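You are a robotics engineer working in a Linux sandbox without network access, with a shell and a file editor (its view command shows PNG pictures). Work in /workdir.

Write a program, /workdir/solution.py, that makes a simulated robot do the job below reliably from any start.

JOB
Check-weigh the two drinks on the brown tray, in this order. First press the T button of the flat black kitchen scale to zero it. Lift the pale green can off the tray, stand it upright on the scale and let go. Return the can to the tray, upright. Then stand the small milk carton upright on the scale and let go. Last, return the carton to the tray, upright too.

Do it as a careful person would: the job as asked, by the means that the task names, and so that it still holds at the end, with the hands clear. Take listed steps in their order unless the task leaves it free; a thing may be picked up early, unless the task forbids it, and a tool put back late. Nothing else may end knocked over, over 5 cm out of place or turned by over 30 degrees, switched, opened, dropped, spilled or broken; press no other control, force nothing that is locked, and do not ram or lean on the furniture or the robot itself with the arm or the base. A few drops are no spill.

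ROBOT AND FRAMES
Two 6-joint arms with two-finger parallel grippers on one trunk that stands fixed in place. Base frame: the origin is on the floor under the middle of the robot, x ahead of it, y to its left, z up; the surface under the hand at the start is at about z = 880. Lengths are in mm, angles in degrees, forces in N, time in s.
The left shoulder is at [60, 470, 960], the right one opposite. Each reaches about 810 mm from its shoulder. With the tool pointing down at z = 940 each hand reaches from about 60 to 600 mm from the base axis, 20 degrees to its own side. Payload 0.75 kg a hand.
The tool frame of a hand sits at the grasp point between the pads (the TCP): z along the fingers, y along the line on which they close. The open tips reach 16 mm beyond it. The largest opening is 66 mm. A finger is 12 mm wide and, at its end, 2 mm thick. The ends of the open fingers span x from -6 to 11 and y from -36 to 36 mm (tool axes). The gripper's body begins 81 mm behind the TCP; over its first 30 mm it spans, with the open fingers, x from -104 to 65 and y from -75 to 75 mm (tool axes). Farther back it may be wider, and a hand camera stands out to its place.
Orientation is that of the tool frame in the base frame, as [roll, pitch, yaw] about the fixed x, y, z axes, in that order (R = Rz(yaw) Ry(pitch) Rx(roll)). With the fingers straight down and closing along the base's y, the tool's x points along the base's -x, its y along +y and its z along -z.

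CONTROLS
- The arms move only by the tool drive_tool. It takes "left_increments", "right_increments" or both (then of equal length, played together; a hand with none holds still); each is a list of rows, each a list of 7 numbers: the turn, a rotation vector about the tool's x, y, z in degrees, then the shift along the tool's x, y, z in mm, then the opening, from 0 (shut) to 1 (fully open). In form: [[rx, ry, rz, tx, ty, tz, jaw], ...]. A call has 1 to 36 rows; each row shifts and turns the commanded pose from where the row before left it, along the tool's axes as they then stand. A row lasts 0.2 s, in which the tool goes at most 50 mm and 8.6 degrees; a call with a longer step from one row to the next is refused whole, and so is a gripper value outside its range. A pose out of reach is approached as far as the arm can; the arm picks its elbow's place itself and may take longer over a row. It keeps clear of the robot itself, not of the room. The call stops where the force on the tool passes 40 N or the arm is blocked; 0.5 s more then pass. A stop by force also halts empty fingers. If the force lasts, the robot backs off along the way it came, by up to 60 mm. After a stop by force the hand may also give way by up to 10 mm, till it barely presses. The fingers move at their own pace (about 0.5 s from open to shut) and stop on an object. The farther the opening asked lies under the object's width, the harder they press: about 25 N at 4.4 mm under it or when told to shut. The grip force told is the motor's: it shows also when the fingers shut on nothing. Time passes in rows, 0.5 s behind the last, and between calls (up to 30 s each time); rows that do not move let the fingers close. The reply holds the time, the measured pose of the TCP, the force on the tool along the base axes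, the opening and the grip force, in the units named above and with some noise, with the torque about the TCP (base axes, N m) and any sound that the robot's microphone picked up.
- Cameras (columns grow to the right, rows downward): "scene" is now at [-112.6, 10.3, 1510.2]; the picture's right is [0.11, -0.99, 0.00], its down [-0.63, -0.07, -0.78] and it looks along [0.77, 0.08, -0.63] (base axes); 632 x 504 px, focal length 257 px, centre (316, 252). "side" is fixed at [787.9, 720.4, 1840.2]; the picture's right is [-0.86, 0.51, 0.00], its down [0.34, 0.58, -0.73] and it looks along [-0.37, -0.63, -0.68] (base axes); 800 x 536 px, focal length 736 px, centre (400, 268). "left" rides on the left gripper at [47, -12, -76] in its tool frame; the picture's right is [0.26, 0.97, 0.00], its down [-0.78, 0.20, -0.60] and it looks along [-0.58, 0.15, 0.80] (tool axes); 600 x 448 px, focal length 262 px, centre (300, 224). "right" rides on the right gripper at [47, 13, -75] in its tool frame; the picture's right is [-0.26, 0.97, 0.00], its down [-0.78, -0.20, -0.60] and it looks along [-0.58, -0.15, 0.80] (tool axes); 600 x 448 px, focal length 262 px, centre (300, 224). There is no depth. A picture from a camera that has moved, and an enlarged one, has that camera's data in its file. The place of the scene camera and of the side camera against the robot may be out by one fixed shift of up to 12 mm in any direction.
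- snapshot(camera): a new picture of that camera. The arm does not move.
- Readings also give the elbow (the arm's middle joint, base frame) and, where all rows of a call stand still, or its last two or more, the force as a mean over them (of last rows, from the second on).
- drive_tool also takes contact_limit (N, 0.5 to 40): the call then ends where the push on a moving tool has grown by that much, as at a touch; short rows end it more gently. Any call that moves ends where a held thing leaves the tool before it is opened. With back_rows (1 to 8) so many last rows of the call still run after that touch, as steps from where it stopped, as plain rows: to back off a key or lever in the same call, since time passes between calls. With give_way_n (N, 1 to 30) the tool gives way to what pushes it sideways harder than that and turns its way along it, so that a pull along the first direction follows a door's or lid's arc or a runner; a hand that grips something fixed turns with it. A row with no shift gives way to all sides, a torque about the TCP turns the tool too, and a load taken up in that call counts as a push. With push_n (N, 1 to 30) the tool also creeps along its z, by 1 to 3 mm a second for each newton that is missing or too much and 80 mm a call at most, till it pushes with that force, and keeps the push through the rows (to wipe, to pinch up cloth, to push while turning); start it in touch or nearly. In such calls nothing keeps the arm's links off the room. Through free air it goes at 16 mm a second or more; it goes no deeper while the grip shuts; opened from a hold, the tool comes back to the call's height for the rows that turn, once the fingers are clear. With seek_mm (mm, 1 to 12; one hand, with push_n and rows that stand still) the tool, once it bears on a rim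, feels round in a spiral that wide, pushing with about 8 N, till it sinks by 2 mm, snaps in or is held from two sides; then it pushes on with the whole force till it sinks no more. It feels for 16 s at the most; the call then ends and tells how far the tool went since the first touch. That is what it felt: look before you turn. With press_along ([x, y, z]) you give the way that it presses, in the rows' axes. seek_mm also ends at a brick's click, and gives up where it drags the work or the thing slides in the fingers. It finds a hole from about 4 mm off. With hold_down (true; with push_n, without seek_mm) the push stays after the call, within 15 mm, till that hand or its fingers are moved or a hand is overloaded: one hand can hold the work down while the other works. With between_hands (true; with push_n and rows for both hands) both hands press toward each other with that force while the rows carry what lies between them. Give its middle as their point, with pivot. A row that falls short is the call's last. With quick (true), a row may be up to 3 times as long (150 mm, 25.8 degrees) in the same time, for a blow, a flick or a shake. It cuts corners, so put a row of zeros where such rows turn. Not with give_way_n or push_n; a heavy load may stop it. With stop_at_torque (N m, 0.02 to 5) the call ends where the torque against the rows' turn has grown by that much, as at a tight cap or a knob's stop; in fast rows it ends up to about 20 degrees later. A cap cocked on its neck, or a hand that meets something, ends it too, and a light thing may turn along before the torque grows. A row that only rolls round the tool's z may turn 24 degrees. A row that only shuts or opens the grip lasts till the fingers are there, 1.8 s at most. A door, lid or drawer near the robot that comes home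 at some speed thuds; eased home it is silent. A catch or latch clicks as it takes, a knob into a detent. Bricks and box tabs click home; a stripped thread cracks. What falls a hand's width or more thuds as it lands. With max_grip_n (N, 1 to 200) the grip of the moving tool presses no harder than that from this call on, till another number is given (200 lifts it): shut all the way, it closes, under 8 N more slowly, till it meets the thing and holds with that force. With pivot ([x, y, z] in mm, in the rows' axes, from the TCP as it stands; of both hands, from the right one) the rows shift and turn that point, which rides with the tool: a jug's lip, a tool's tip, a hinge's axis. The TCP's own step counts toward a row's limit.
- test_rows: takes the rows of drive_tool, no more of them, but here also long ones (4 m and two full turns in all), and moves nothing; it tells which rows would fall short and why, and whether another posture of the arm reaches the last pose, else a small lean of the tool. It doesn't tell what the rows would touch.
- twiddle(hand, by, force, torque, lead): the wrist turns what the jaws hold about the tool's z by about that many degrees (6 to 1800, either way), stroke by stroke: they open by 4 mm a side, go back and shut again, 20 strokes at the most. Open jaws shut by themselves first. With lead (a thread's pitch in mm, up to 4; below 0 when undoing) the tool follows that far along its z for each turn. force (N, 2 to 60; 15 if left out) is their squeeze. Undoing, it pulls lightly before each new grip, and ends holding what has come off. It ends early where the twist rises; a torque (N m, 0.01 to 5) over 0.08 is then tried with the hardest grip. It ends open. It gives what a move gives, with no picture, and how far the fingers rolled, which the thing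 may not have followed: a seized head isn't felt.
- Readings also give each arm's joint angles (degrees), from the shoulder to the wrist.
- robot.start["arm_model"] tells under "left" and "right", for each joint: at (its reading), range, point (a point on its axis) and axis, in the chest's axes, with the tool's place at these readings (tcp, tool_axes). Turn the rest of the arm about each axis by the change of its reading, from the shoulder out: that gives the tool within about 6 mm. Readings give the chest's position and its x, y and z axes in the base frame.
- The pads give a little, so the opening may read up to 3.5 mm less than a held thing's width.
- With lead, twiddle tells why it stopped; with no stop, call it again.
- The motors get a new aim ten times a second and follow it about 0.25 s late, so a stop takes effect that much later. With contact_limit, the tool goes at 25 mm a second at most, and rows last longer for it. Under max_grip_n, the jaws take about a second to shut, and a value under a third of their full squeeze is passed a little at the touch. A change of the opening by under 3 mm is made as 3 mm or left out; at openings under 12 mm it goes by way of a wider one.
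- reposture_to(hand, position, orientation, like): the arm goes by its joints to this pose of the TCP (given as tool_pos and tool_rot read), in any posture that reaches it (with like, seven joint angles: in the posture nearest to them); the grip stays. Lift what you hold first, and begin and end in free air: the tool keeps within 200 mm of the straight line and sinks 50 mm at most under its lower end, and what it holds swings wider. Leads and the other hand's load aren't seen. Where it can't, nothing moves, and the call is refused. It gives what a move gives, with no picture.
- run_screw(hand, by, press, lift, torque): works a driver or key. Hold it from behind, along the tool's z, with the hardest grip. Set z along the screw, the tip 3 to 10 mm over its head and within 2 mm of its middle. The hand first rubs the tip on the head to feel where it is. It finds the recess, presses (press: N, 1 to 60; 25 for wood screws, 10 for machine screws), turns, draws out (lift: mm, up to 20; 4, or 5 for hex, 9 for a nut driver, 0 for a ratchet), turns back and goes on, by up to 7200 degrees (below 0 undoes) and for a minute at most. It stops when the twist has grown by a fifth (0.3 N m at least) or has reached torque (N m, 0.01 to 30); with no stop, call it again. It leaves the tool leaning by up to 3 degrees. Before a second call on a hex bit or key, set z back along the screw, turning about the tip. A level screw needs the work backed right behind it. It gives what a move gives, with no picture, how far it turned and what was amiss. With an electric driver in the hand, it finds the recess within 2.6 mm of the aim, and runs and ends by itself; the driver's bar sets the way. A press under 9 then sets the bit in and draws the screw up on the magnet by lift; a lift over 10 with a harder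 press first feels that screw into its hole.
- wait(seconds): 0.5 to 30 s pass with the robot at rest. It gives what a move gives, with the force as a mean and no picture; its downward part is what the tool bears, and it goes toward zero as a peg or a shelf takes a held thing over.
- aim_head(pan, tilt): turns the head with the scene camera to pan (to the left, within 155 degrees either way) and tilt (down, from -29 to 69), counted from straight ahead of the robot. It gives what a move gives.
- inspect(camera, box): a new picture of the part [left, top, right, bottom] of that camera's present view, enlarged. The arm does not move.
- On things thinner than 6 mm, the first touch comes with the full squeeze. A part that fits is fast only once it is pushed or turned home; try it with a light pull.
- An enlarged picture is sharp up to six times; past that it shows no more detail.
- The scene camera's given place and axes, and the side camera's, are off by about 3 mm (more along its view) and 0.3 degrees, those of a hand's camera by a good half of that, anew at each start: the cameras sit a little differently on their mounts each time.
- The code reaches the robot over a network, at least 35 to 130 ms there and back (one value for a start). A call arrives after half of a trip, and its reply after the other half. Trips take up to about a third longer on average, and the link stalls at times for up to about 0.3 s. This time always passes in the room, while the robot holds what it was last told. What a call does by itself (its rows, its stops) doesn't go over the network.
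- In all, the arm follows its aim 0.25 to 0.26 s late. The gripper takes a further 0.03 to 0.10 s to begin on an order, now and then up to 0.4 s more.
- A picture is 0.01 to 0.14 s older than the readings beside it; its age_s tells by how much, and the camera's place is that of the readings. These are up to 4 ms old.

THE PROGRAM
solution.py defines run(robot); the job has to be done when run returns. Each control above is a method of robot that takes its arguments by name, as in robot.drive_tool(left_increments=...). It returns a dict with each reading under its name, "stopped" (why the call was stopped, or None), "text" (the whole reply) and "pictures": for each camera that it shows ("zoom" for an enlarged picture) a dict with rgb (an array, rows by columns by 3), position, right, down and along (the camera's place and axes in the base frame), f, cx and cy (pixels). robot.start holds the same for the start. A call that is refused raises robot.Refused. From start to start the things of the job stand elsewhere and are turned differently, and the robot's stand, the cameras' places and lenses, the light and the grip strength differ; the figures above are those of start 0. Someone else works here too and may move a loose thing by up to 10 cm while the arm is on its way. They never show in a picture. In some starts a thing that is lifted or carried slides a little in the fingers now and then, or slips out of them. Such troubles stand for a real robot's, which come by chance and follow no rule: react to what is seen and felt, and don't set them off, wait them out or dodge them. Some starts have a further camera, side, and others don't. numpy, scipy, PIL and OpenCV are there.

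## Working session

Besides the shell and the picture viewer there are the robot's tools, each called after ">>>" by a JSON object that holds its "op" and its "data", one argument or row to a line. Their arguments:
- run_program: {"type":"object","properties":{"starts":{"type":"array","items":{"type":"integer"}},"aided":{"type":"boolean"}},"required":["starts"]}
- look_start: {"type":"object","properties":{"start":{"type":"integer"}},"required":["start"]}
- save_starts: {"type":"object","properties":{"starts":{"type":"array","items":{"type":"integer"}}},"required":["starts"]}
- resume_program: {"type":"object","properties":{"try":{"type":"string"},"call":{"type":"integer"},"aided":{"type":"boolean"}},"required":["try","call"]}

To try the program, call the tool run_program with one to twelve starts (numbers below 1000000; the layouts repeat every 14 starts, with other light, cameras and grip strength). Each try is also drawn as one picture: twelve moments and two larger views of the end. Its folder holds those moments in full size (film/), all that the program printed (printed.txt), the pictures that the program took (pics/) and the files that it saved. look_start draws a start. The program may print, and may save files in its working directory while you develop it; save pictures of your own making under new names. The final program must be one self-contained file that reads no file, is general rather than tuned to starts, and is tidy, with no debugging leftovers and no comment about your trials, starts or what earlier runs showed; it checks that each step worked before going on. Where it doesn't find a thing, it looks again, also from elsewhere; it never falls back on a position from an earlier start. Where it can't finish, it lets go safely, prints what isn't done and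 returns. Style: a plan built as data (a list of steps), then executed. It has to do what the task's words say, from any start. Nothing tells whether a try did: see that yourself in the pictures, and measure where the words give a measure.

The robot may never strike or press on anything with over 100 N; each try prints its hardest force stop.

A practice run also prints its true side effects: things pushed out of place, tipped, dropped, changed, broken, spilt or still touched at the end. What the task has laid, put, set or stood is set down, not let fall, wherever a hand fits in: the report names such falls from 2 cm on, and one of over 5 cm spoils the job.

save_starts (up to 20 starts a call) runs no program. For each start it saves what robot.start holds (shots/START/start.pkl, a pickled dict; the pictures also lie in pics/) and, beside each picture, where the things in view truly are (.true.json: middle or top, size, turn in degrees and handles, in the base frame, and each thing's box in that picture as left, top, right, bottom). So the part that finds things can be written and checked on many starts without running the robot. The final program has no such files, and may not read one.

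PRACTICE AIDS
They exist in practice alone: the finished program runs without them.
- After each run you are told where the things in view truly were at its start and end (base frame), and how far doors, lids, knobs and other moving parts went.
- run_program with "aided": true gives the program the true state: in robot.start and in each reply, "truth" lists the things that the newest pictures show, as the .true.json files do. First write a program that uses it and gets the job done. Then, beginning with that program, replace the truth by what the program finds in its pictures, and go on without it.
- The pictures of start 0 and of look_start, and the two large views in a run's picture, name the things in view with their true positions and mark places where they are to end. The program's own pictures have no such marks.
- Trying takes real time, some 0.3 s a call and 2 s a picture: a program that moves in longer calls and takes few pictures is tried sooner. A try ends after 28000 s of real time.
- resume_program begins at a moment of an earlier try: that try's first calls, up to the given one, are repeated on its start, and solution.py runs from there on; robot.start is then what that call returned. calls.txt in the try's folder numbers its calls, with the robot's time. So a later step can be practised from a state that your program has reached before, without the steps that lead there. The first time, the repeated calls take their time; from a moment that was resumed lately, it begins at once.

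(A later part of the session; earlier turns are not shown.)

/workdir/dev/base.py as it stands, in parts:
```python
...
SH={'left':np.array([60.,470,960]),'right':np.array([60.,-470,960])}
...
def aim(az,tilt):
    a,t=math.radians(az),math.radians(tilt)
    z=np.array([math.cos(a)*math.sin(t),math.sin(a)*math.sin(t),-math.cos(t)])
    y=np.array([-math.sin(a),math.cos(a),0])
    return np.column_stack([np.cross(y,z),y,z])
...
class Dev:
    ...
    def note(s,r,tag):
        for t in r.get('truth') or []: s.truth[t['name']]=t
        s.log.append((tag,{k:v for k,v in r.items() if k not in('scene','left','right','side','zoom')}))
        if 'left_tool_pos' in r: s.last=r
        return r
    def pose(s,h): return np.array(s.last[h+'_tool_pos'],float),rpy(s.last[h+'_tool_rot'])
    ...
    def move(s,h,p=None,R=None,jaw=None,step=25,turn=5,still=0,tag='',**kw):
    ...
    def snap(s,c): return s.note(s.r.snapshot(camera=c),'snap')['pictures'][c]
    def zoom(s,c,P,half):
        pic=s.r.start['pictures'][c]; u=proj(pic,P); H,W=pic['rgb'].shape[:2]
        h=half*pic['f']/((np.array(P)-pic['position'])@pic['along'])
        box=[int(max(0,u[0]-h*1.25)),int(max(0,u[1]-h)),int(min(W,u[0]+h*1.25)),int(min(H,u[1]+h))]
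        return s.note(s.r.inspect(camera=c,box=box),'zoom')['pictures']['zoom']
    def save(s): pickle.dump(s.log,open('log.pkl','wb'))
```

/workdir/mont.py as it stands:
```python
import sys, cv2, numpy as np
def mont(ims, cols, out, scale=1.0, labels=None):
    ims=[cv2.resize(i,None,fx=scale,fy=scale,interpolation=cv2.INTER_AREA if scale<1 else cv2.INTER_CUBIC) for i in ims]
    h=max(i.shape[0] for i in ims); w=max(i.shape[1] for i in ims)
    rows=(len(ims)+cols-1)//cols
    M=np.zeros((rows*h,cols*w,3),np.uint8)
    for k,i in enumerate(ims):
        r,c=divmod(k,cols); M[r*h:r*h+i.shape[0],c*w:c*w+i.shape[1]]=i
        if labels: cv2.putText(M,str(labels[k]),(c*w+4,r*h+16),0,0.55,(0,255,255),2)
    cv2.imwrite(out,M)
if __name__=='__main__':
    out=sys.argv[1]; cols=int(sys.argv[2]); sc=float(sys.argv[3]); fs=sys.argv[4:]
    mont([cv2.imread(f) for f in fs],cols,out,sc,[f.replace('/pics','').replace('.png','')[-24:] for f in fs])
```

View /workdir/v/a.png

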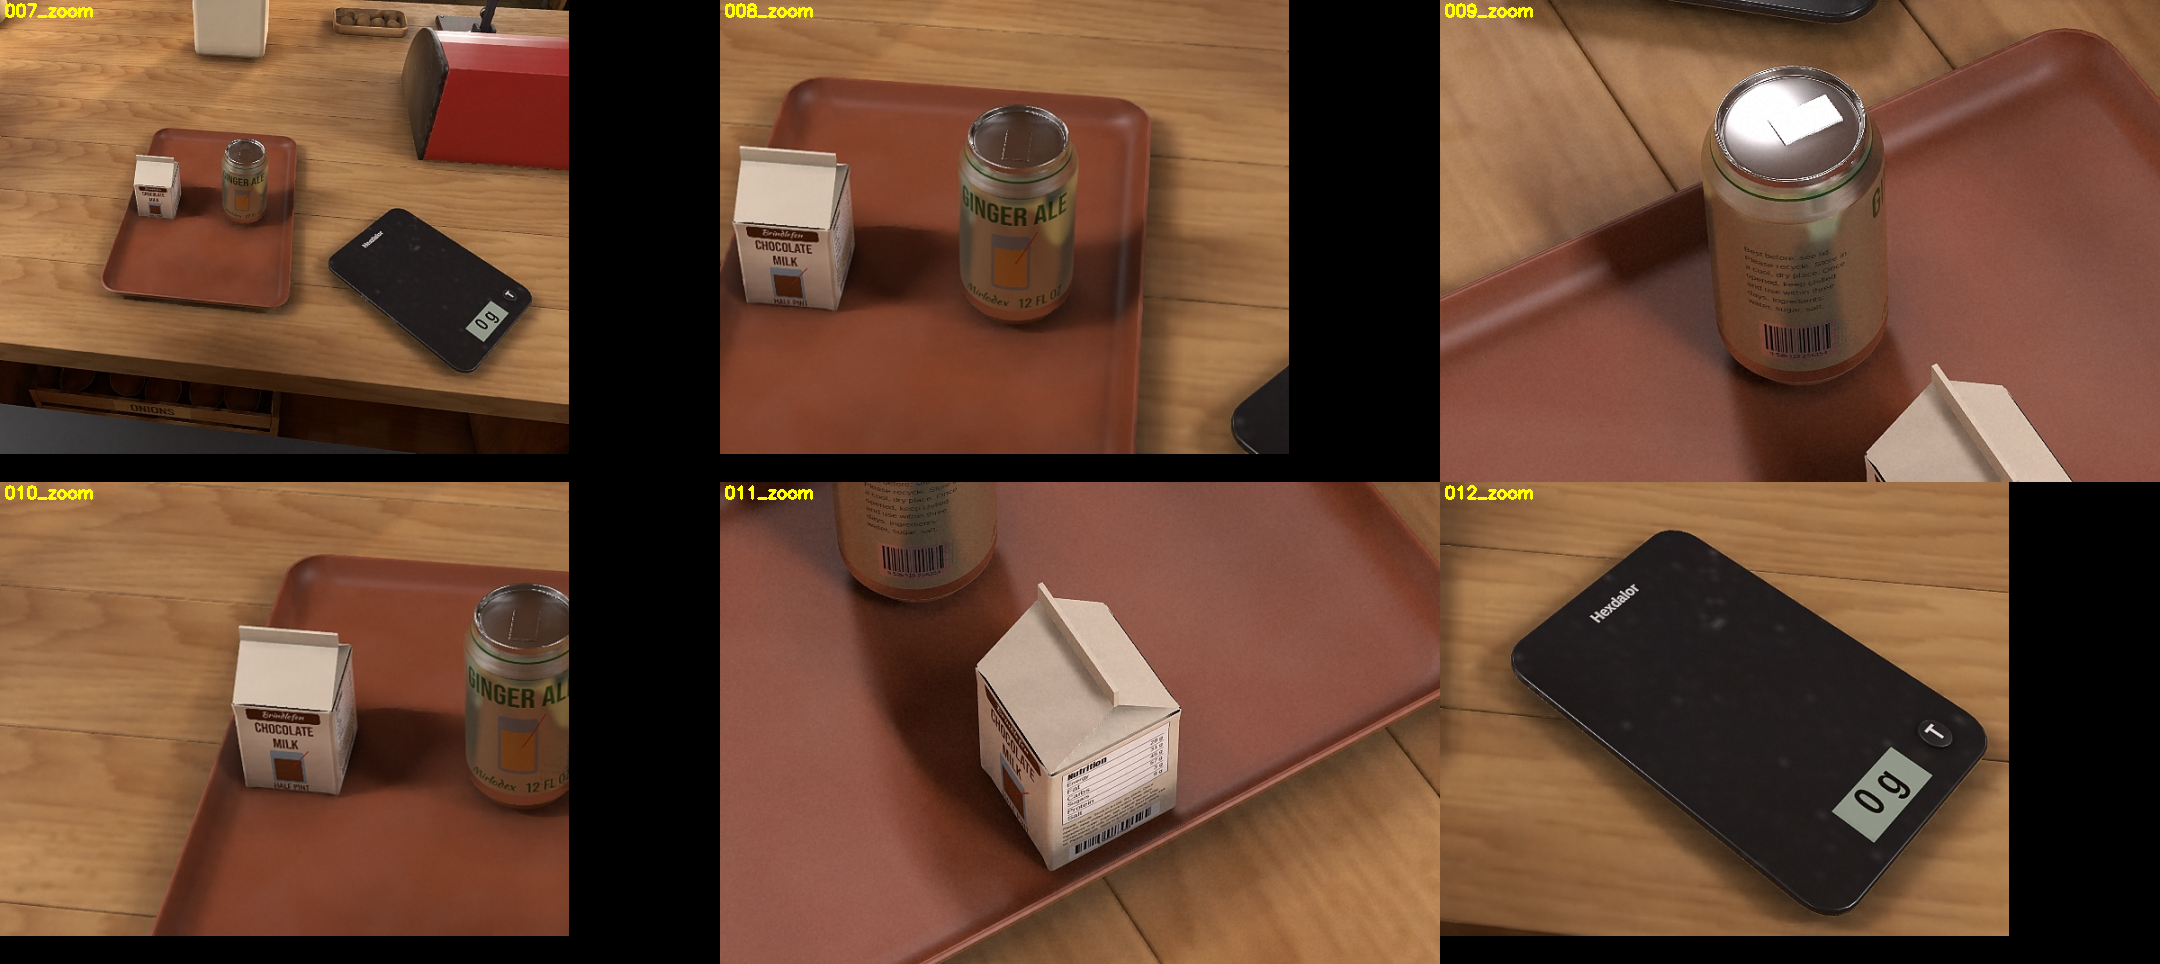

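View /workdir/v/b.png

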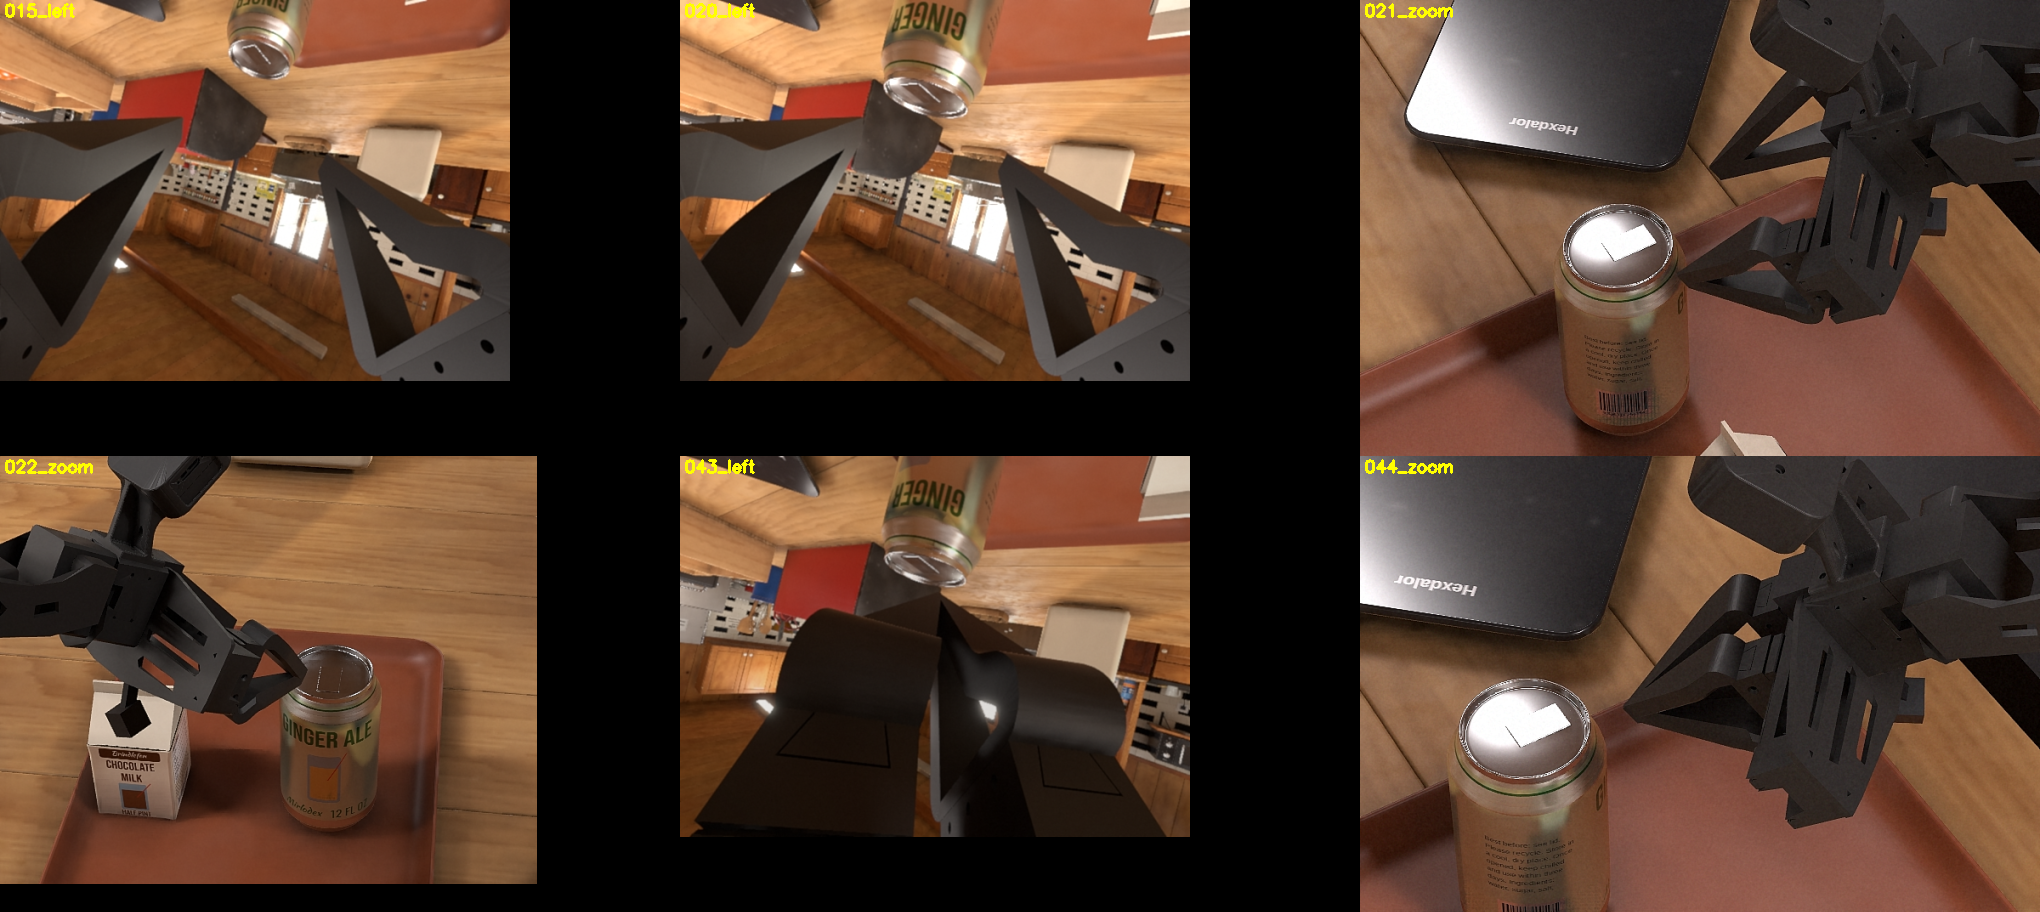

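```bash
cd /workdir; cat > dev/util.py <<'E'
import json, cv2, numpy as np, pickle, sys, math, glob, os
sys.path.insert(0,'/workdir'); sys.path.insert(0,'/workdir/dev')
from mont import mont
np.set_printoptions(precision=2, suppress=True, linewidth=200)
def load(f):
    d=json.load(open(f.replace('.png','.json')))
    for k in ('position','right','down','along'): d[k]=np.array(d[k],float)
    d['rgb']=cv2.imread(f)[:,:,::-1].copy(); return d
def proj(pic,P):
    d=np.asarray(P,float)-pic['position']; z=d@pic['along']
    return np.stack([pic['cx']+pic['f']*(d@pic['right'])/z,pic['cy']+pic['f']*(d@pic['down'])/z],-1)
def circ(c,r,n=72):
    a=np.linspace(0,2*np.pi,n); return np.asarray(c,float)+r*np.stack([np.cos(a),np.sin(a),0*a],1)
def draw(im,uv,col=(0,255,0),s=1):
    cv2.polylines(im,[np.round((np.asarray(uv)*s-0.5)*16).astype(np.int32)],False,col,1,cv2.LINE_AA,4)
def dots(im,uv,col=(0,255,0),s=1,r=1):
    for p in np.atleast_2d(uv): cv2.circle(im,tuple(np.round((p*s-0.5)*16).astype(int)),int(r*16),col,-1,cv2.LINE_AA,4)
E
cat > dev/t1.py <<'E'
from util import *
ims=[]
for n in ('008_zoom','009_zoom','020_left'):
    p=load(f'runs/002_start0/pics/{n}.png'); s=2
    im=cv2.resize(p['rgb'][:,:,::-1],None,fx=s,fy=s,interpolation=cv2.INTER_CUBIC)
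    for z,r in ((1006,27.5),(990,33),(890,33)): dots(im,proj(p,circ([480,70,z],r,40)),s=s)
    c=(proj(p,[480,70,965])*s).astype(int); x0=max(0,c[0]-280); y0=max(0,c[1]-380)
    ims.append(im[y0:y0+860,x0:x0+560])
mont(ims,3,'v/a.png')
E
PYTHONPATH=dev python3 dev/t1.py
```

```text
Traceback (most recent call last):
  File "/workdir/dev/t1.py", line 1, in <module>
    from util import *
  File "/workdir/dev/util.py", line 1, in <module>
    import json, cv2, numpy as np, pickle, sys, math, glob, os
ModuleNotFoundError: No module named 'cv2'
```

View /workdir/v/a.png

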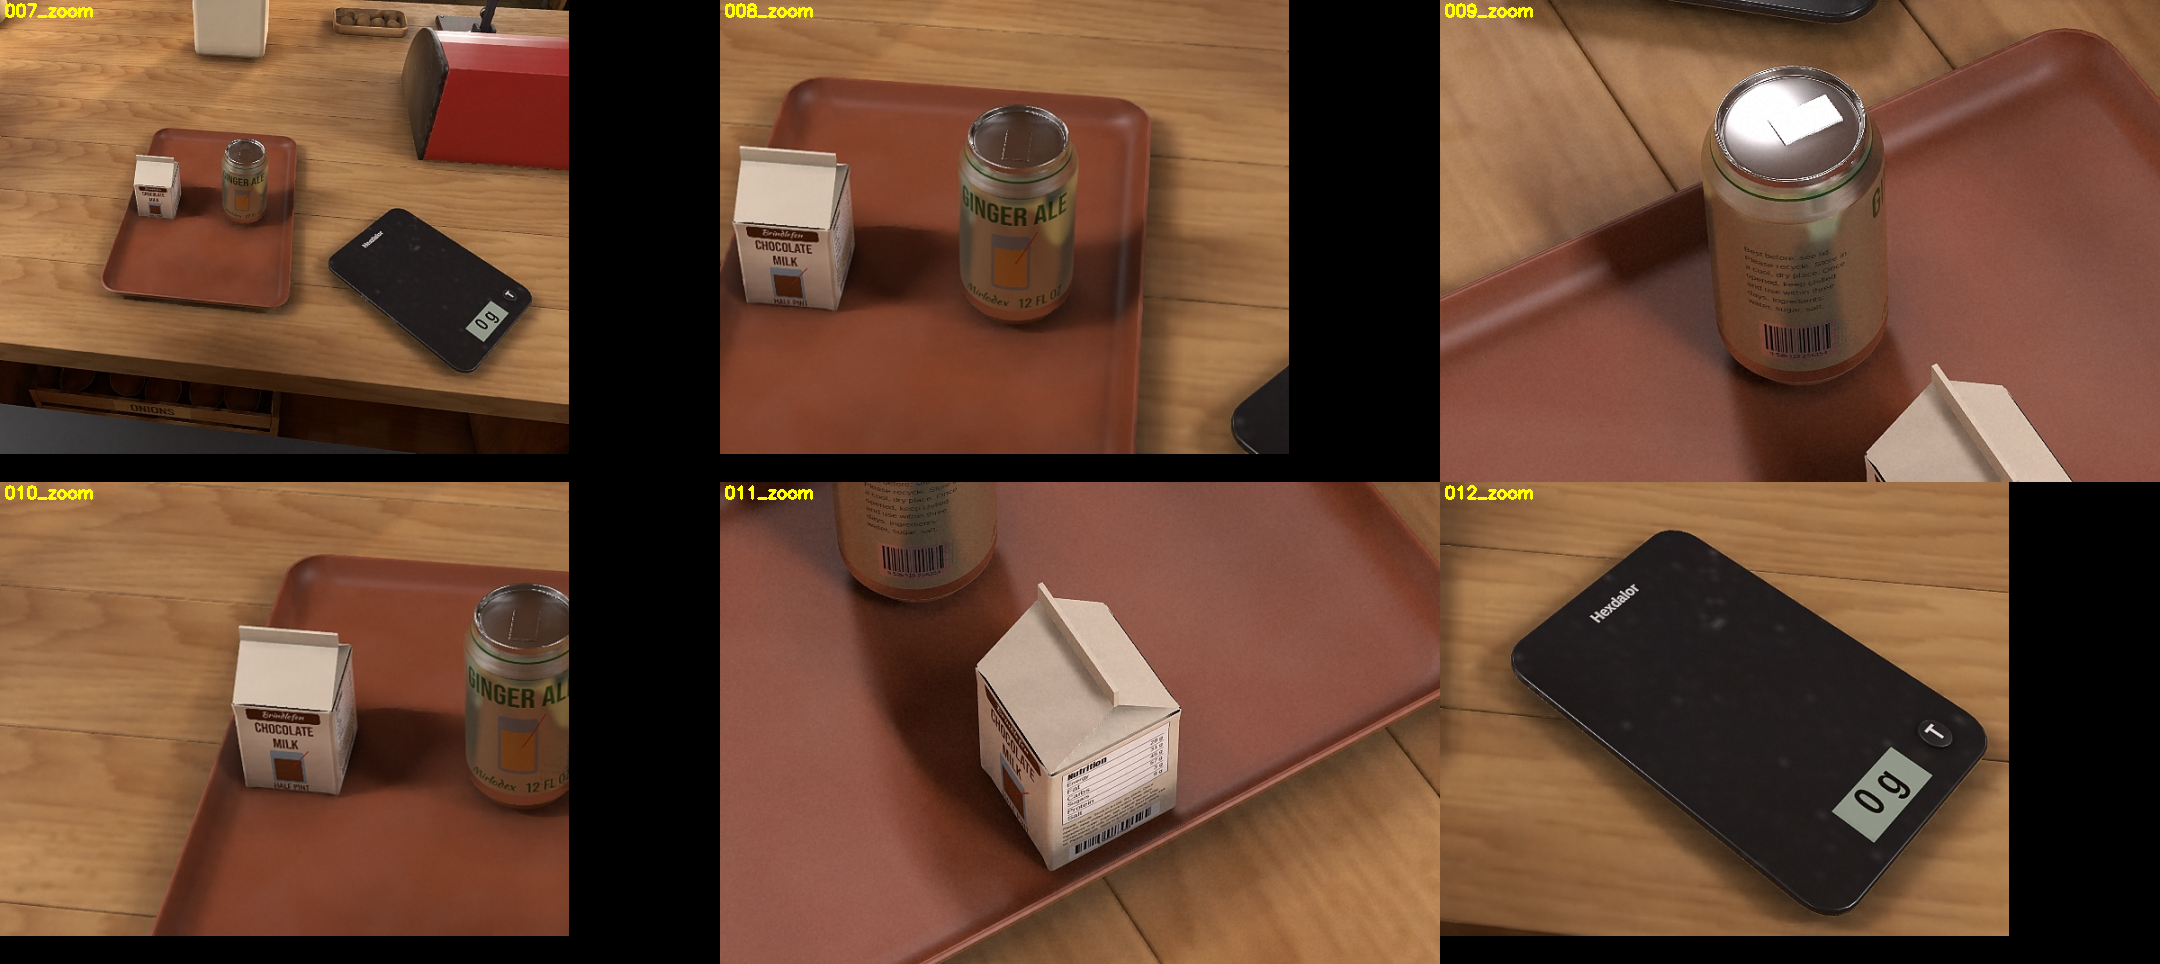

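```bash
cd /workdir; python3 dev/t1.py && echo ok
```

```text
ok
```

View /workdir/v/a.png

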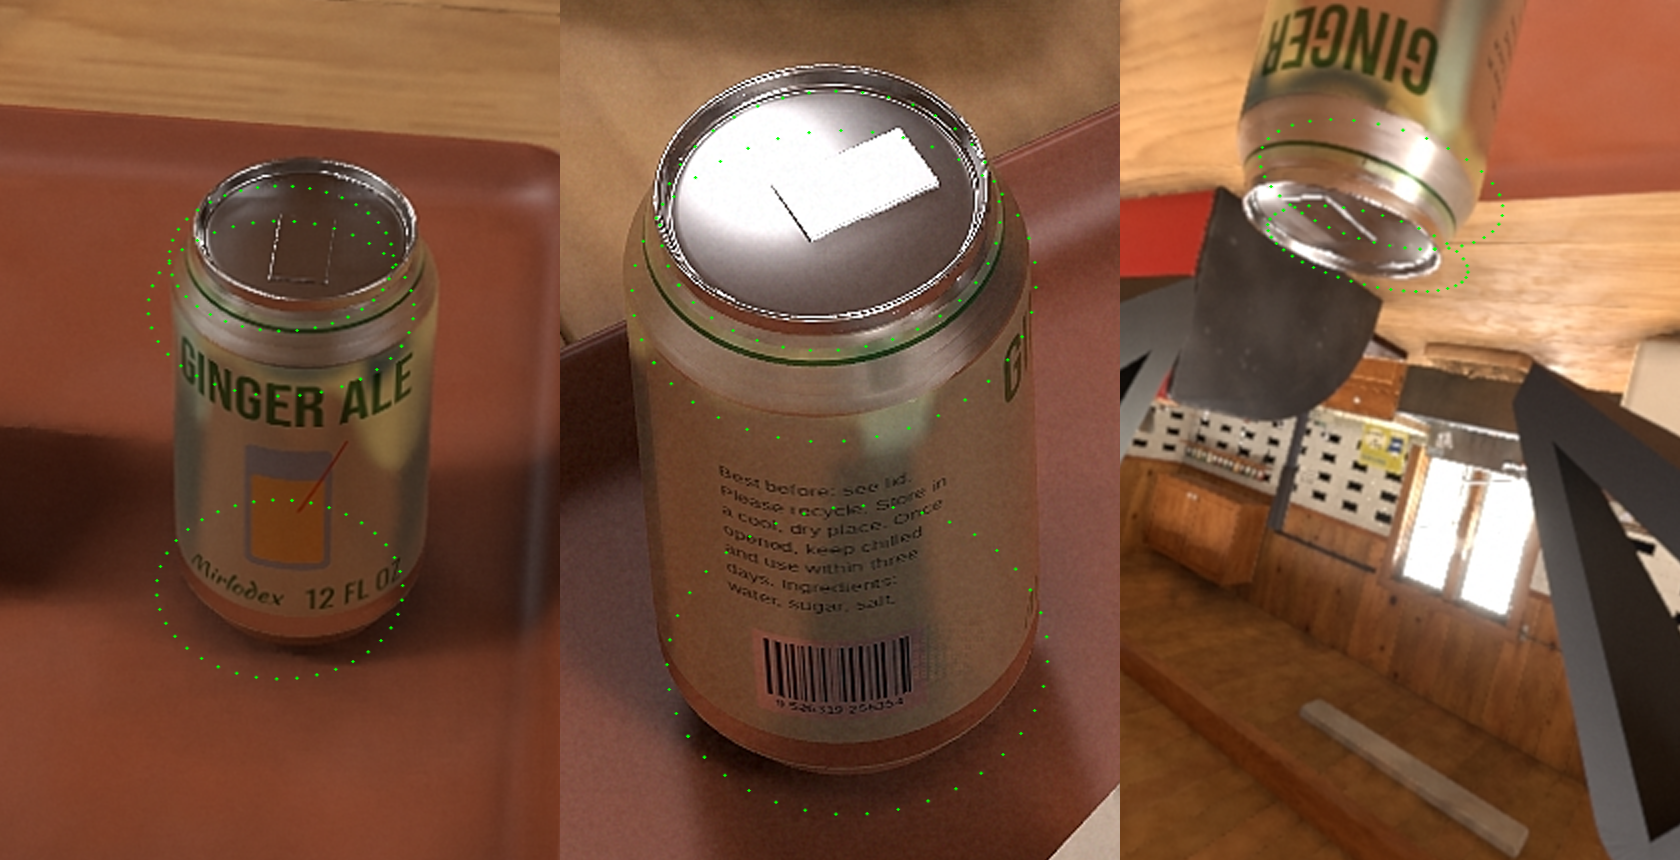

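```bash
cd /workdir; cat > dev/t2.py <<'E'
from util import *
p=load('runs/002_start0/pics/020_left.png')
c=np.array([480,70,1006.]); u=proj(p,c); z=(c-p['position'])@p['along']
u2=u+[-12.5,-8]; z2=z*0.975
P=p['position']+z2*(p['along']+(u2[0]-p['cx'])/p['f']*p['right']+(u2[1]-p['cy'])/p['f']*p['down'])
print(P,P-c)
E
python3 dev/t2.py
cat > dev/e2.py <<'E'
def settle(d,h,want,n=3,tag='settle'):
    for k in range(n):
        e=want-d.pose(h)[0]
        if np.abs(e).max()<1.0: break
        d.move(h,d.cmd[h][0]+e*1.2,tag=tag)
    print('    at',d.pose(h)[0]-want)
def run(robot):
    d=Dev(robot)
    can=np.array(d.truth['empty soda can']['centre'])
    d.move('right',[190,-340,1120],aim(0,0),tag='parkR')
    top=can+[0,0,61]
    az=math.degrees(math.atan2(*(top-SH['left'])[1::-1]))
    R=aim(az,55); top=top+OFF
    d.move('left',top-R[:,2]*70+[0,0,15],R,tag='pre')
    d.snap('left')
    g=top-R[:,2]*8
    d.move('left',g+[0,0,14],tag='over',step=10); settle(d,'left',g+[0,0,12])
    d.snap('left')
    for k in range(14):
        d.move('left',d.cmd['left'][0]-[0,0,2.5],tag='down')
        print('  REL',d.pose('left')[0]-g)
        r=d.move('left',jaw=0.6,still=6,max_grip_n=6,tag='shut')
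        if k%2==0:
            r=d.note(robot.snapshot(camera='left'),'snap'); d.zoom('side',top-[0,0,20],70)
        print('  can',d.truth['empty soda can']['centre'],d.truth['empty soda can']['tilt'])
        d.move('left',jaw=1,still=1,tag='open')
    d.move('left',d.cmd['left'][0]+[0,0,60],tag='up',step=5)
    d.snap('left')
    d.save()
E
```

```text
[ 473.     66.14 1004.51] [-7.   -3.86 -1.49]
```

```bash
cd /workdir; (cat dev/base.py; echo "OFF=np.array([-7,-3.9,-1.5])"; cat dev/e2.py) > solution.py
```

```text
(no output)
```

>>> {"op": "run_program", "data": {
  "starts": [0],
  "aided": true
}}

```text
start 0: the program ran to its end; ended at 78 s after 66 calls; force stops 0; side effects: soda can is still touched; picture: runs/003_start0/film.png
truly, at the start (base frame, mm): kitchen scale tare button middle [359.0, -286.0, 899.0], slid to -0.0 (shut 0.0, open 2.0); empty soda can middle [480.0, 70.0, 945.0], turned -90.0 degrees; kitchen scale middle [375.0, -185.0, 889.0], turned -42.0 degrees; mess tray middle [480.0, 120.0, 890.0], turned 0.0 degrees; chocolate milk carton middle [480.0, 200.0, 933.0], turned -90.0 degrees
truly, at the end (base frame, mm): kitchen scale tare button middle [359.0, -286.0, 899.0], slid to -0.0 (shut 0.0, open 2.0); empty soda can middle [482.0, 71.0, 972.0], turned -90.0 degrees; kitchen scale middle [375.0, -185.0, 889.0], turned -42.0 degrees; mess tray middle [480.0, 120.0, 890.0], turned 0.0 degrees; chocolate milk carton middle [480.0, 200.0, 933.0], turned -90.0 degrees; orange middle [366.0, -659.0, 921.0], turned -101.0 degrees
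truly, parts that move: kitchen scale tare button slides from 0 (shut) to 2 (open) mm: -0 at the start, -0 to -0 on the way, -0 at the end
0.0 None []
  REL [ 1.9  0.7 -2.9]
shut       t=50.0 cmd [471.   71.  997.5] err [-0.9  0.7  7.7] rot [-0.9 -0.2  0.4] F [-1.2, 1.7, 4.4] w 64.4 4.1 None []
  can [483.0, 72.0, 945.0] 0
open       t=51.0 cmd [471.   71.  997.5] err [-0.8  0.6  7.7] rot [-0.9 -0.2  0.4] F [-0.8, 2.2, 5.3] w 64.4 3.7 None []
down       t=51.8 cmd [471.  71. 995.] err [-0.3  0.2 10.4] rot [-1.1 -0.4  0.4] F [0.3, 1.4, 7.1] w 64.4 3.9 None []
  REL [ 2.4  0.6 -3.7]
shut       t=53.7 cmd [471.  71. 995.] err [-0.5 -0.1 10.2] rot [-1.  -0.5 -0.1] F [-5.0, 4.7, 2.2] w 64.4 3.5 None []
  can [484.0, 71.0, 945.0] 0
open       t=55.5 cmd [471.  71. 995.] err [-0.3 -0.  10.3] rot [-0.9 -0.5  0. ] F [-1.5, 2.3, -1.4] w 64.4 4.6 None []
down       t=56.4 cmd [471.   71.  992.5] err [-0.5 -0.7 12.7] rot [-1.2 -0.5 -0.1] F [-3.6, 2.4, 6.0] w 64.4 3.7 None []
  REL [ 2.2 -0.3 -3.9]
shut       t=58.3 cmd [471.   71.  992.5] err [-0.5 -0.7 12.4] rot [-1.2 -0.5 -0. ] F [-5.4, 3.1, 4.8] w 64.4 4.1 None []
  can [484.0, 71.0, 945.0] 0
open       t=60.2 cmd [471.   71.  992.5] err [-0.3 -0.6 12.5] rot [-1.1 -0.6 -0.1] F [-1.8, 1.5, 0.0] w 64.4 3.5 None []
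down       t=61.1 cmd [471.  71. 990.] err [ 0.2 -0.7 14.9] rot [-1.2 -0.7 -0.2] F [0.2, -0.8, 9.4] w 64.4 4.5 None []
  REL [ 2.9 -0.3 -4.2]
shut       t=63.0 cmd [471.  71. 990.] err [-0.2 -0.3 13.5] rot [-1.2 -0.7 -0.2] F [1.2, -1.7, 8.8] w 64.4 3.5 None []
  can [484.0, 71.0, 945.0] 0
open       t=64.8 cmd [471.  71. 990.] err [ 0.  -0.2 13.6] rot [-1.1 -0.7 -0.1] F [-1.4, 1.8, -1.1] w 64.4 3.6 None []
down       t=65.6 cmd [471.   71.  987.5] err [ 0.6 -0.5 15.9] rot [-1.3 -1.  -0.1] F [-0.1, 0.2, 10.4] w 64.6 4.0 None []
  REL [ 3.3 -0.1 -5.7]
shut       t=67.5 cmd [471.   71.  987.5] err [ 0.5 -0.3 14.5] rot [-1.2 -0.9 -0. ] F [0.8, -1.4, 8.6] w 64.4 3.6 None []
  can [485.0, 71.0, 945.0] 0
open       t=69.4 cmd [471.   71.  987.5] err [ 0.7 -0.2 14.5] rot [-1.2 -1.  -0. ] F [-2.7, 3.4, -1.8] w 64.4 3.7 None []
down       t=70.5 cmd [471.  71. 985.] err [ 0.3 -0.2 16.4] rot [-1.3 -1.2 -0.1] F [0.3, 0.0, 7.8] w 64.6 3.9 None []
  REL [ 3.   0.2 -7.7]
shut       t=72.6 cmd [471.  71. 985.] err [ 0.2 -0.  15.1] rot [-1.1 -1.  -0.2] F [-4.7, 5.1, 5.7] w 64.8 4.0 None []
  can [485.0, 71.0, 945.0] 0
open       t=74.4 cmd [471.  71. 985.] err [ 0.5 -0.  14.9] rot [-1.2 -0.9 -0.1] F [-1.4, 2.5, -0.3] w 64.4 4.5 None []
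up         t=77.5 cmd [ 471.   71. 1045.] err [  0.6  -0.7 -19.5] rot [ 1.1  2.  -0.1] F [3.1, -1.3, -9.4] w 64.4 4.4 None []
```

```bash
cd /workdir/runs/003_start0; head -42 printed.txt | cut -c1-170; ls pics | grep png | tr '\n' ' '; cd pics; python3 ../../../mont.py ../../../v/a.png 4 0.7 $(ls *_left.png | sed -n 3,6p) $(ls *_zoom.png | sed -n 1,4p)
```

```text
parkR      t=2.6 cmd [ 190. -340. 1120.] err [2.  2.4 1.5] rot [ 0.5 -0.3  0.2] F [5.2, 6.8, 7.6] w 66.0 0.0 None []
pre        t=5.9 cmd [ 431.5  105.6 1059.7] err [-1.  -0.9 -4. ] rot [ 0.3  0.8 -0. ] F [6.2, -8.4, 4.0] w 66.0 0.0 None []
over       t=7.9 cmd [ 468.3   70.6 1023.1] err [-3.7  2.4  2. ] rot [-0.1  0.3  0.1] F [-9.7, 10.0, 1.4] w 66.0 0.0 None []
settle     t=8.7 cmd [ 472.6   67.8 1018.3] err [-4.3  1.1  2. ] rot [-0.1  0.4  0. ] F [-10.9, 9.8, 0.4] w 66.0 0.1 None []
settle     t=9.4 cmd [ 472.6   69.8 1019.2] err [-3.  -0.2  1.2] rot [-0.2  0.3 -0.1] F [-6.7, 4.0, 1.2] w 66.0 0.0 None []
settle     t=10.2 cmd [ 471.   71. 1020.] err [-1.4 -1.4  0.3] rot [-0.2  0.3  0. ] F [4.1, -4.4, 3.0] w 66.0 0.1 None []
    at [ 1.3 -1.  -0.8]
down       t=11.0 cmd [ 471.    71.  1017.5] err [-1.5 -1.   1.6] rot [-0.2  0.3  0. ] F [3.2, -4.6, 3.3] w 66.0 0.0 None []
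  REL [ 1.2 -0.6 10. ]
shut       t=13.8 cmd [ 471.    71.  1017.5] err [-1.5 -1.3  1.3] rot [-0.5  0.2 -0.1] F [4.9, -5.6, 4.9] w 55.8 3.8 None []
  can [480.0, 70.0, 945.0] 0
open       t=15.0 cmd [ 471.    71.  1017.5] err [-1.1  0.7  0.1] rot [-0.   0.3  0.2] F [0.9, 0.6, 3.1] w 65.6 0.0 None []
down       t=15.8 cmd [ 471.   71. 1015.] err [-0.7  0.2  3.2] rot [-0.3  0.1  0.2] F [2.7, -3.7, 5.6] w 65.6 0.0 None []
  REL [2.  0.6 9.1]
shut       t=18.3 cmd [ 471.   71. 1015.] err [-1.4 -0.   1.8] rot [-0.5  0.2  0. ] F [2.1, -3.4, 4.1] w 57.1 4.6 None []
  can [481.0, 71.0, 945.0] 0
open       t=19.5 cmd [ 471.   71. 1015.] err [-1.7  0.5  0.6] rot [-0.2  0.3  0. ] F [-2.3, 1.6, 2.2] w 66.0 0.0 None []
down       t=20.2 cmd [ 471.    71.  1012.5] err [-1.2  0.1  4.1] rot [-0.3  0.  -0. ] F [3.0, -1.9, 4.4] w 66.0 0.0 None []
  REL [1.5 0.5 7.5]
shut       t=22.8 cmd [ 471.    71.  1012.5] err [-1.2 -0.1  4.1] rot [-0.4 -0.  -0.1] F [1.2, 0.3, 1.8] w 57.0 5.1 None []
  can [482.0, 71.0, 945.0] 0
open       t=23.9 cmd [ 471.    71.  1012.5] err [-1.2 -0.   3.9] rot [-0.3 -0.1 -0.1] F [1.8, 0.1, 2.2] w 66.0 0.1 None []
down       t=24.6 cmd [ 471.   71. 1010.] err [-1.   0.2  6.2] rot [-0.3 -0.1 -0.1] F [0.6, 0.6, 3.7] w 66.0 0.0 None []
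  REL [1.7 0.6 7.1]
shut       t=27.4 cmd [ 471.   71. 1010.] err [-0.7  0.3  5.6] rot [-0.4 -0.2  0.1] F [-1.4, 1.3, 3.5] w 57.6 5.5 None []
  can [482.0, 72.0, 945.0] 0
open       t=28.5 cmd [ 471.   71. 1010.] err [-0.5  0.6  5.4] rot [-0.3 -0.3  0.2] F [-0.9, 2.6, 3.0] w 65.6 0.1 None []
down       t=29.3 cmd [ 471.    71.  1007.5] err [-0.5  0.5  7.8] rot [-0.4 -0.3  0.2] F [1.4, -0.9, 6.9] w 65.6 0.1 None []
  REL [2.2 0.9 6.2]
shut       t=31.8 cmd [ 471.    71.  1007.5] err [-1.4 -0.4  7.8] rot [-0.5 -0.2 -0.1] F [0.0, -0.7, 5.9] w 58.1 6.0 None []
  can [482.0, 71.0, 945.0] 0
open       t=33.5 cmd [ 471.    71.  1007.5] err [-1.  -0.1  7.8] rot [-0.3 -0.4  0. ] F [-0.9, 0.7, -0.2] w 66.0 0.2 None []
down       t=34.3 cmd [ 471.   71. 1005.] err [-1.5 -0.7  9.3] rot [-0.7 -0.2 -0.2] F [-4.0, 1.5, 2.0] w 66.0 0.1 None []
  REL [ 1.2 -0.3  5.2]
shut       t=36.8 cmd [ 471.   71. 1005.] err [-1.2 -0.8  8.3] rot [-0.9 -0.1 -0. ] F [-1.7, 0.4, 5.1] w 59.2 6.5 None []
  can [482.0, 71.0, 945.0] 0
open       t=38.4 cmd [ 471.   71. 1005.] err [-0.7 -0.4  8.4] rot [-0.9 -0.2  0.2] F [-1.0, -0.6, -0.4] w 66.0 0.0 None []
down       t=39.1 cmd [ 471.    71.  1002.5] err [-1.1  0.3  8.3] rot [-0.8 -0.3  0.1] F [1.7, -1.1, 6.7] w 66.0 0.1 None []
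  REL [1.6 0.7 1.7]
shut       t=41.3 cmd [ 471.    71.  1002.5] err [-1.4  0.4  7.6] rot [-0.8 -0.1  0.2] F [-3.9, 5.5, 3.0] w 61.9 3.5 None []
  can [482.0, 71.0, 945.0] 0
open       t=42.4 cmd [ 471.    71.  1002.5] err [-1.3  0.5  7.4] rot [-0.7 -0.2  0.1] F [-0.9, 2.7, 5.0] w 66.0 0.0 None []
000_left.png 000_right.png 000_scene.png 000_side.png 004_left.png 009_left.png 013_left.png 014_zoom.png 022_left.png 023_zoom.png 032_left.png 033_zoom.png 041_left.png 042_zoom.png 051_left.png 052_zoom.png 060_left.png 061_zoom.png 070_left.png 071_zoom.png 078_left.png 
```

View /workdir/v/a.png

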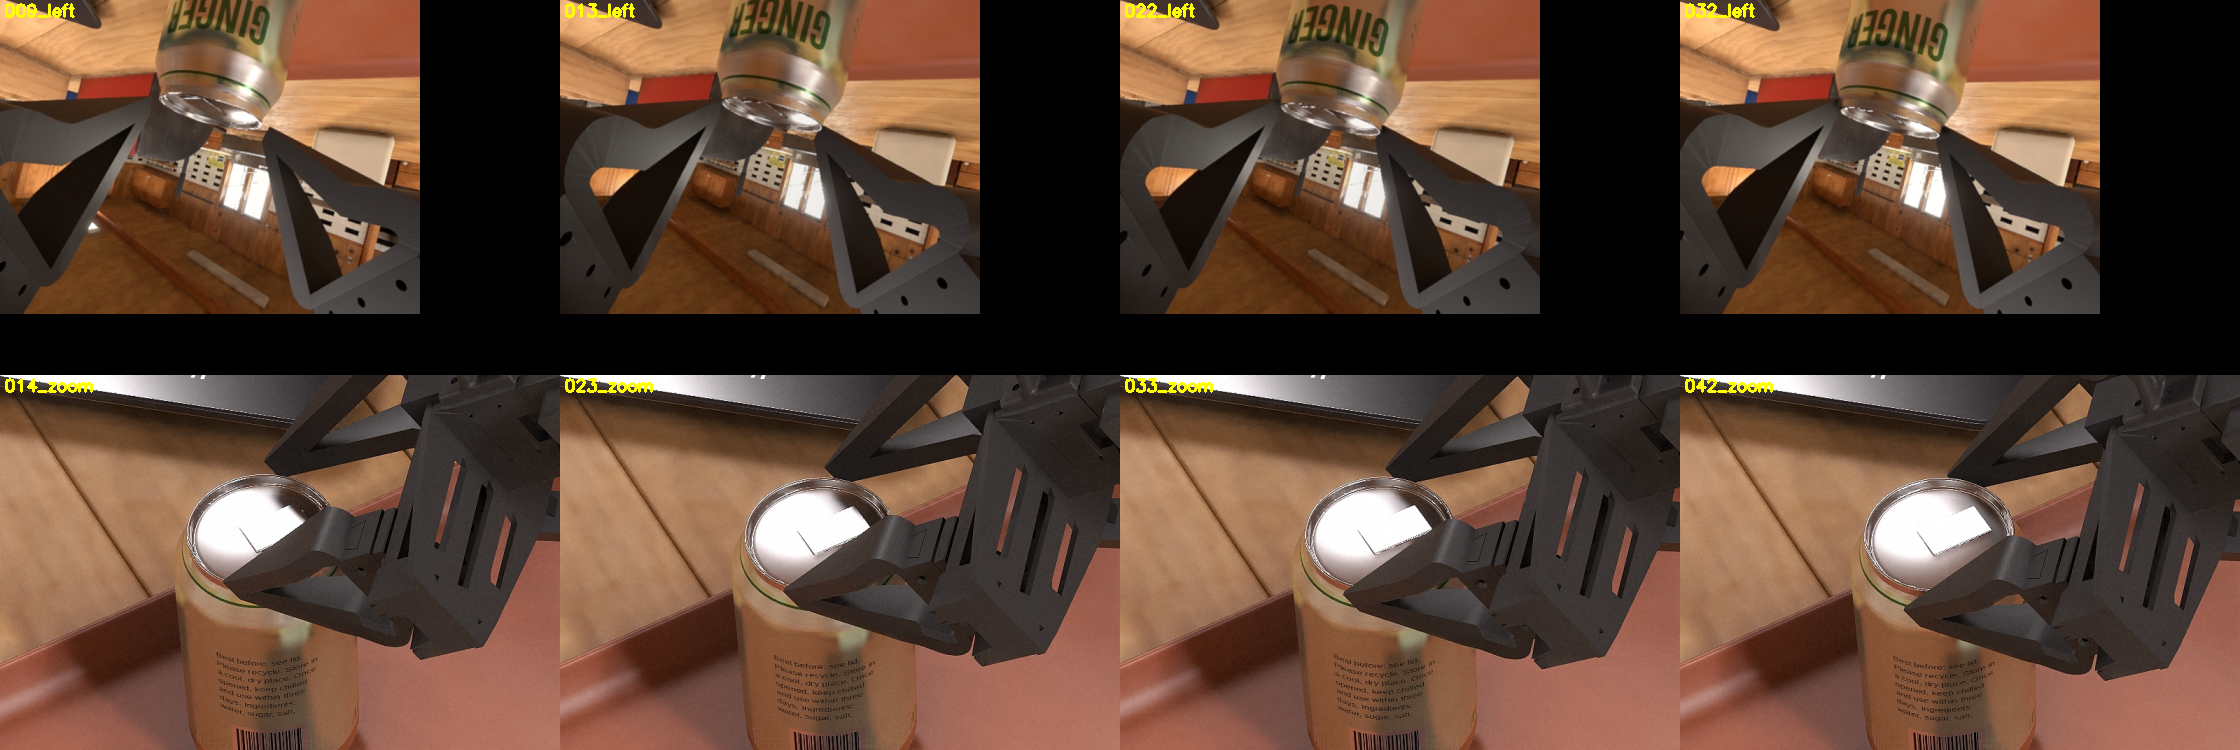

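```bash
cd /workdir; cat > dev/kin.py <<'E'
import numpy as np, math, pickle
from scipy.spatial.transform import Rotation as Rot
class Kin:
    def __init__(s,m,chest=(0,0,960)):
        i=[0,1,3,4,5,6]
        s.at=np.array(m['at'])[i]; s.pt=np.array(m['point'])[i]+chest; s.ax=np.array(m['axis'])[i]
        s.tcp=np.array(m['tcp'])+chest; s.R=np.array(m['tool_axes']).T
    def fk(s,q):
        R=np.eye(3); t=np.zeros(3); J=[]
        for k in range(6):
            a=s.ax[k]/np.linalg.norm(s.ax[k]); J.append((R@a,R@s.pt[k]+t))
            Q=Rot.from_rotvec(a*math.radians(q[k]-s.at[k])).as_matrix()
            t=t+R@(s.pt[k]-Q@s.pt[k]); R=R@Q
        p=R@s.tcp+t
        return p,R@s.R,np.array([np.r_[np.cross(a,p-o),a] for a,o in J]).T
    def ik(s,p,R,q):
        q=np.array(q,float)
        for k in range(30):
            a,B,J=s.fk(q); e=np.r_[p-a,Rot.from_matrix(R@B.T).as_rotvec()]
            q+=np.degrees(np.linalg.solve(J,e))
            if np.abs(e).max()<1e-6: break
        return q
E
cat > dev/t3.py <<'E'
from util import *
from kin import *
L=pickle.load(open('runs/003_start0/log.pkl','rb'))
seen=set()
for tag,r in L:
    for l in r['text'].split('\n'):
        k=l.split(':')[0]
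        if k not in seen: seen.add(k); print(tag,'|',l[:250])
for tag,r in L[-32:]:
    if 'left_tool_pos' in r and tag not in('snap','zoom'): print(tag,r['time'],r['left_tool_pos'],r['left_joint angles'],r['left_ft_force'],r['left_torque'])
print([ (t,list(r)) for t,r in L if t=='snap'][0])
E
python3 dev/t3.py
```

```text
start | time: 0.0
start | left_tool_pos: [272.7, 99.9, 1119.5]
start | left_tool_rot: [179.6, -0.1, -179.9]
start | left_ft_force: [-1.1, -0.7, 0.5]
start | left_torque: [0.03, -0.02, -0.02]
start | left_gripper_width: 66.0
start | left_finger_force: 0.1
start | left_joint angles: [60.1, 16.4, 0.0, 56.5, 0.0, 107.6, 60.2]
start | left_elbow: [131.0, 347.1, 1231.0]
start | right_tool_pos: [269.4, -108.4, 1120.9]
start | right_tool_rot: [-179.4, -0.4, 180.0]
start | right_ft_force: [-0.7, -0.1, -0.1]
start | right_torque: [0.0, -0.03, -0.01]
start | right_gripper_width: 66.0
start | right_finger_force: 0.1
start | right_joint angles: [59.9, 14.5, 0.0, 59.1, 0.0, 107.2, 59.9]
start | right_elbow: [126.0, -355.0, 1236.0]
start | chest position: [-0.0, 0.1, 960.0]
start | chest axes: [[1.0, 0.0, 0.0], [0.0, 1.0, 0.0], [0.0, 0.0, 1.0]]
start | head pan, tilt: [6.2, 39.0]
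parkR | right joints allow a turn about the tool's z of: [130.0, -220.0]
pre | left joints allow a turn about the tool's z of: [180.0, -170.0]
snap | taken
shut | left_mean force: [4.39, -5.47, 4.73]
shut | right_mean force: [3.47, 4.98, 2.88]
zoom | 5.83 times; it has an f, cx and cy of its own
open 42.4 [469.7, 71.5, 1009.9] [44.4, 13.8, 0.0, 98.6, -2.8, 12.1, 3.6] [-0.9, 2.7, 5.0] [0.24, 0.34, 0.04]
down 43.1 [470.2, 71.0, 1008.8] [44.4, 14.0, 0.0, 98.7, -2.9, 11.7, 3.6] [1.0, -1.5, 7.2] [0.33, 0.38, 0.04]
shut 45.3 [470.2, 70.8, 1008.4] [44.4, 14.0, 0.0, 98.8, -2.6, 11.3, 3.3] [1.2, -0.5, 6.0] [0.28, 0.38, 0.0]
open 47.1 [470.7, 71.2, 1008.5] [44.4, 14.0, 0.0, 98.8, -3.8, 11.3, 4.3] [0.6, -0.5, 0.5] [-0.04, -0.11, -0.02]
down 47.8 [470.2, 71.3, 1006.2] [44.4, 14.1, 0.0, 98.9, -3.1, 11.3, 4.0] [-0.4, -1.2, 7.4] [0.36, 0.29, -0.01]
shut 50.0 [470.1, 71.7, 1005.2] [44.4, 14.2, 0.0, 99.1, -3.3, 11.1, 4.3] [-1.2, 1.7, 4.4] [0.28, 0.35, 0.05]
open 51.0 [470.2, 71.6, 1005.2] [44.4, 14.2, 0.0, 99.1, -3.3, 11.1, 4.3] [-0.8, 2.2, 5.3] [0.26, 0.37, 0.05]
down 51.8 [470.7, 71.2, 1005.4] [44.4, 14.2, 0.0, 99.2, -4.0, 10.7, 5.0] [0.3, 1.4, 7.1] [0.27, 0.34, 0.04]
shut 53.7 [470.5, 70.9, 1005.2] [44.3, 14.3, 0.0, 99.1, -1.5, 10.7, 2.1] [-5.0, 4.7, 2.2] [-0.23, -0.33, -0.07]
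open 55.5 [470.7, 71.0, 1005.3] [44.3, 14.3, 0.0, 99.1, -1.9, 10.7, 2.5] [-1.5, 2.3, -1.4] [-0.2, -0.1, 0.04]
down 56.4 [470.5, 70.3, 1005.2] [44.3, 14.3, 0.0, 99.2, -1.1, 10.3, 1.7] [-3.6, 2.4, 6.0] [-0.03, -0.11, -0.02]
shut 58.3 [470.5, 70.3, 1004.9] [44.3, 14.3, 0.0, 99.2, -1.0, 10.4, 1.7] [-5.4, 3.1, 4.8] [-0.12, -0.16, -0.01]
open 60.2 [470.7, 70.4, 1005.0] [44.3, 14.3, 0.0, 99.2, -1.5, 10.4, 2.1] [-1.8, 1.5, 0.0] [-0.16, -0.1, 0.03]
down 61.1 [471.2, 70.3, 1004.9] [44.3, 14.4, 0.0, 99.2, -1.2, 10.1, 1.7] [0.2, -0.8, 9.4] [0.39, 0.29, -0.01]
shut 63.0 [470.8, 70.7, 1003.5] [44.3, 14.4, 0.0, 99.4, -1.2, 9.9, 1.7] [1.2, -1.7, 8.8] [0.29, 0.29, -0.01]
open 64.8 [471.0, 70.8, 1003.6] [44.3, 14.4, 0.0, 99.4, -1.6, 9.9, 2.1] [-1.4, 1.8, -1.1] [-0.13, -0.04, 0.01]
down 65.6 [471.6, 70.5, 1003.4] [44.3, 14.6, 0.0, 99.4, -2.2, 9.5, 2.6] [-0.1, 0.2, 10.4] [0.36, 0.3, 0.0]
shut 67.5 [471.5, 70.7, 1002.0] [44.3, 14.6, 0.0, 99.6, -2.1, 9.4, 2.6] [0.8, -1.4, 8.6] [0.38, 0.25, 0.01]
open 69.4 [471.7, 70.8, 1002.0] [44.3, 14.6, 0.0, 99.6, -2.6, 9.4, 3.0] [-2.7, 3.4, -1.8] [-0.18, -0.08, 0.08]
down 70.5 [471.3, 70.8, 1001.4] [44.3, 14.6, 0.0, 99.9, -3.3, 8.7, 3.7] [0.3, 0.0, 7.8] [-0.06, 0.03, 0.01]
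shut 72.6 [471.2, 71.0, 1000.1] [44.3, 14.7, 0.0, 99.9, -2.6, 9.0, 3.0] [-4.7, 5.1, 5.7] [-0.05, -0.18, -0.02]
open 74.4 [471.5, 71.0, 999.9] [44.3, 14.7, 0.0, 99.9, -2.6, 9.0, 3.0] [-1.4, 2.5, -0.3] [-0.22, -0.13, 0.02]
up 77.5 [471.6, 70.3, 1025.5] [44.2, 13.7, 0.0, 94.0, -0.3, 19.6, 0.9] [3.1, -1.3, -9.4] [-0.31, -0.26, -0.02]
('snap', ['stopped', 'text', 'taken', 'truth', 'pictures'])
```

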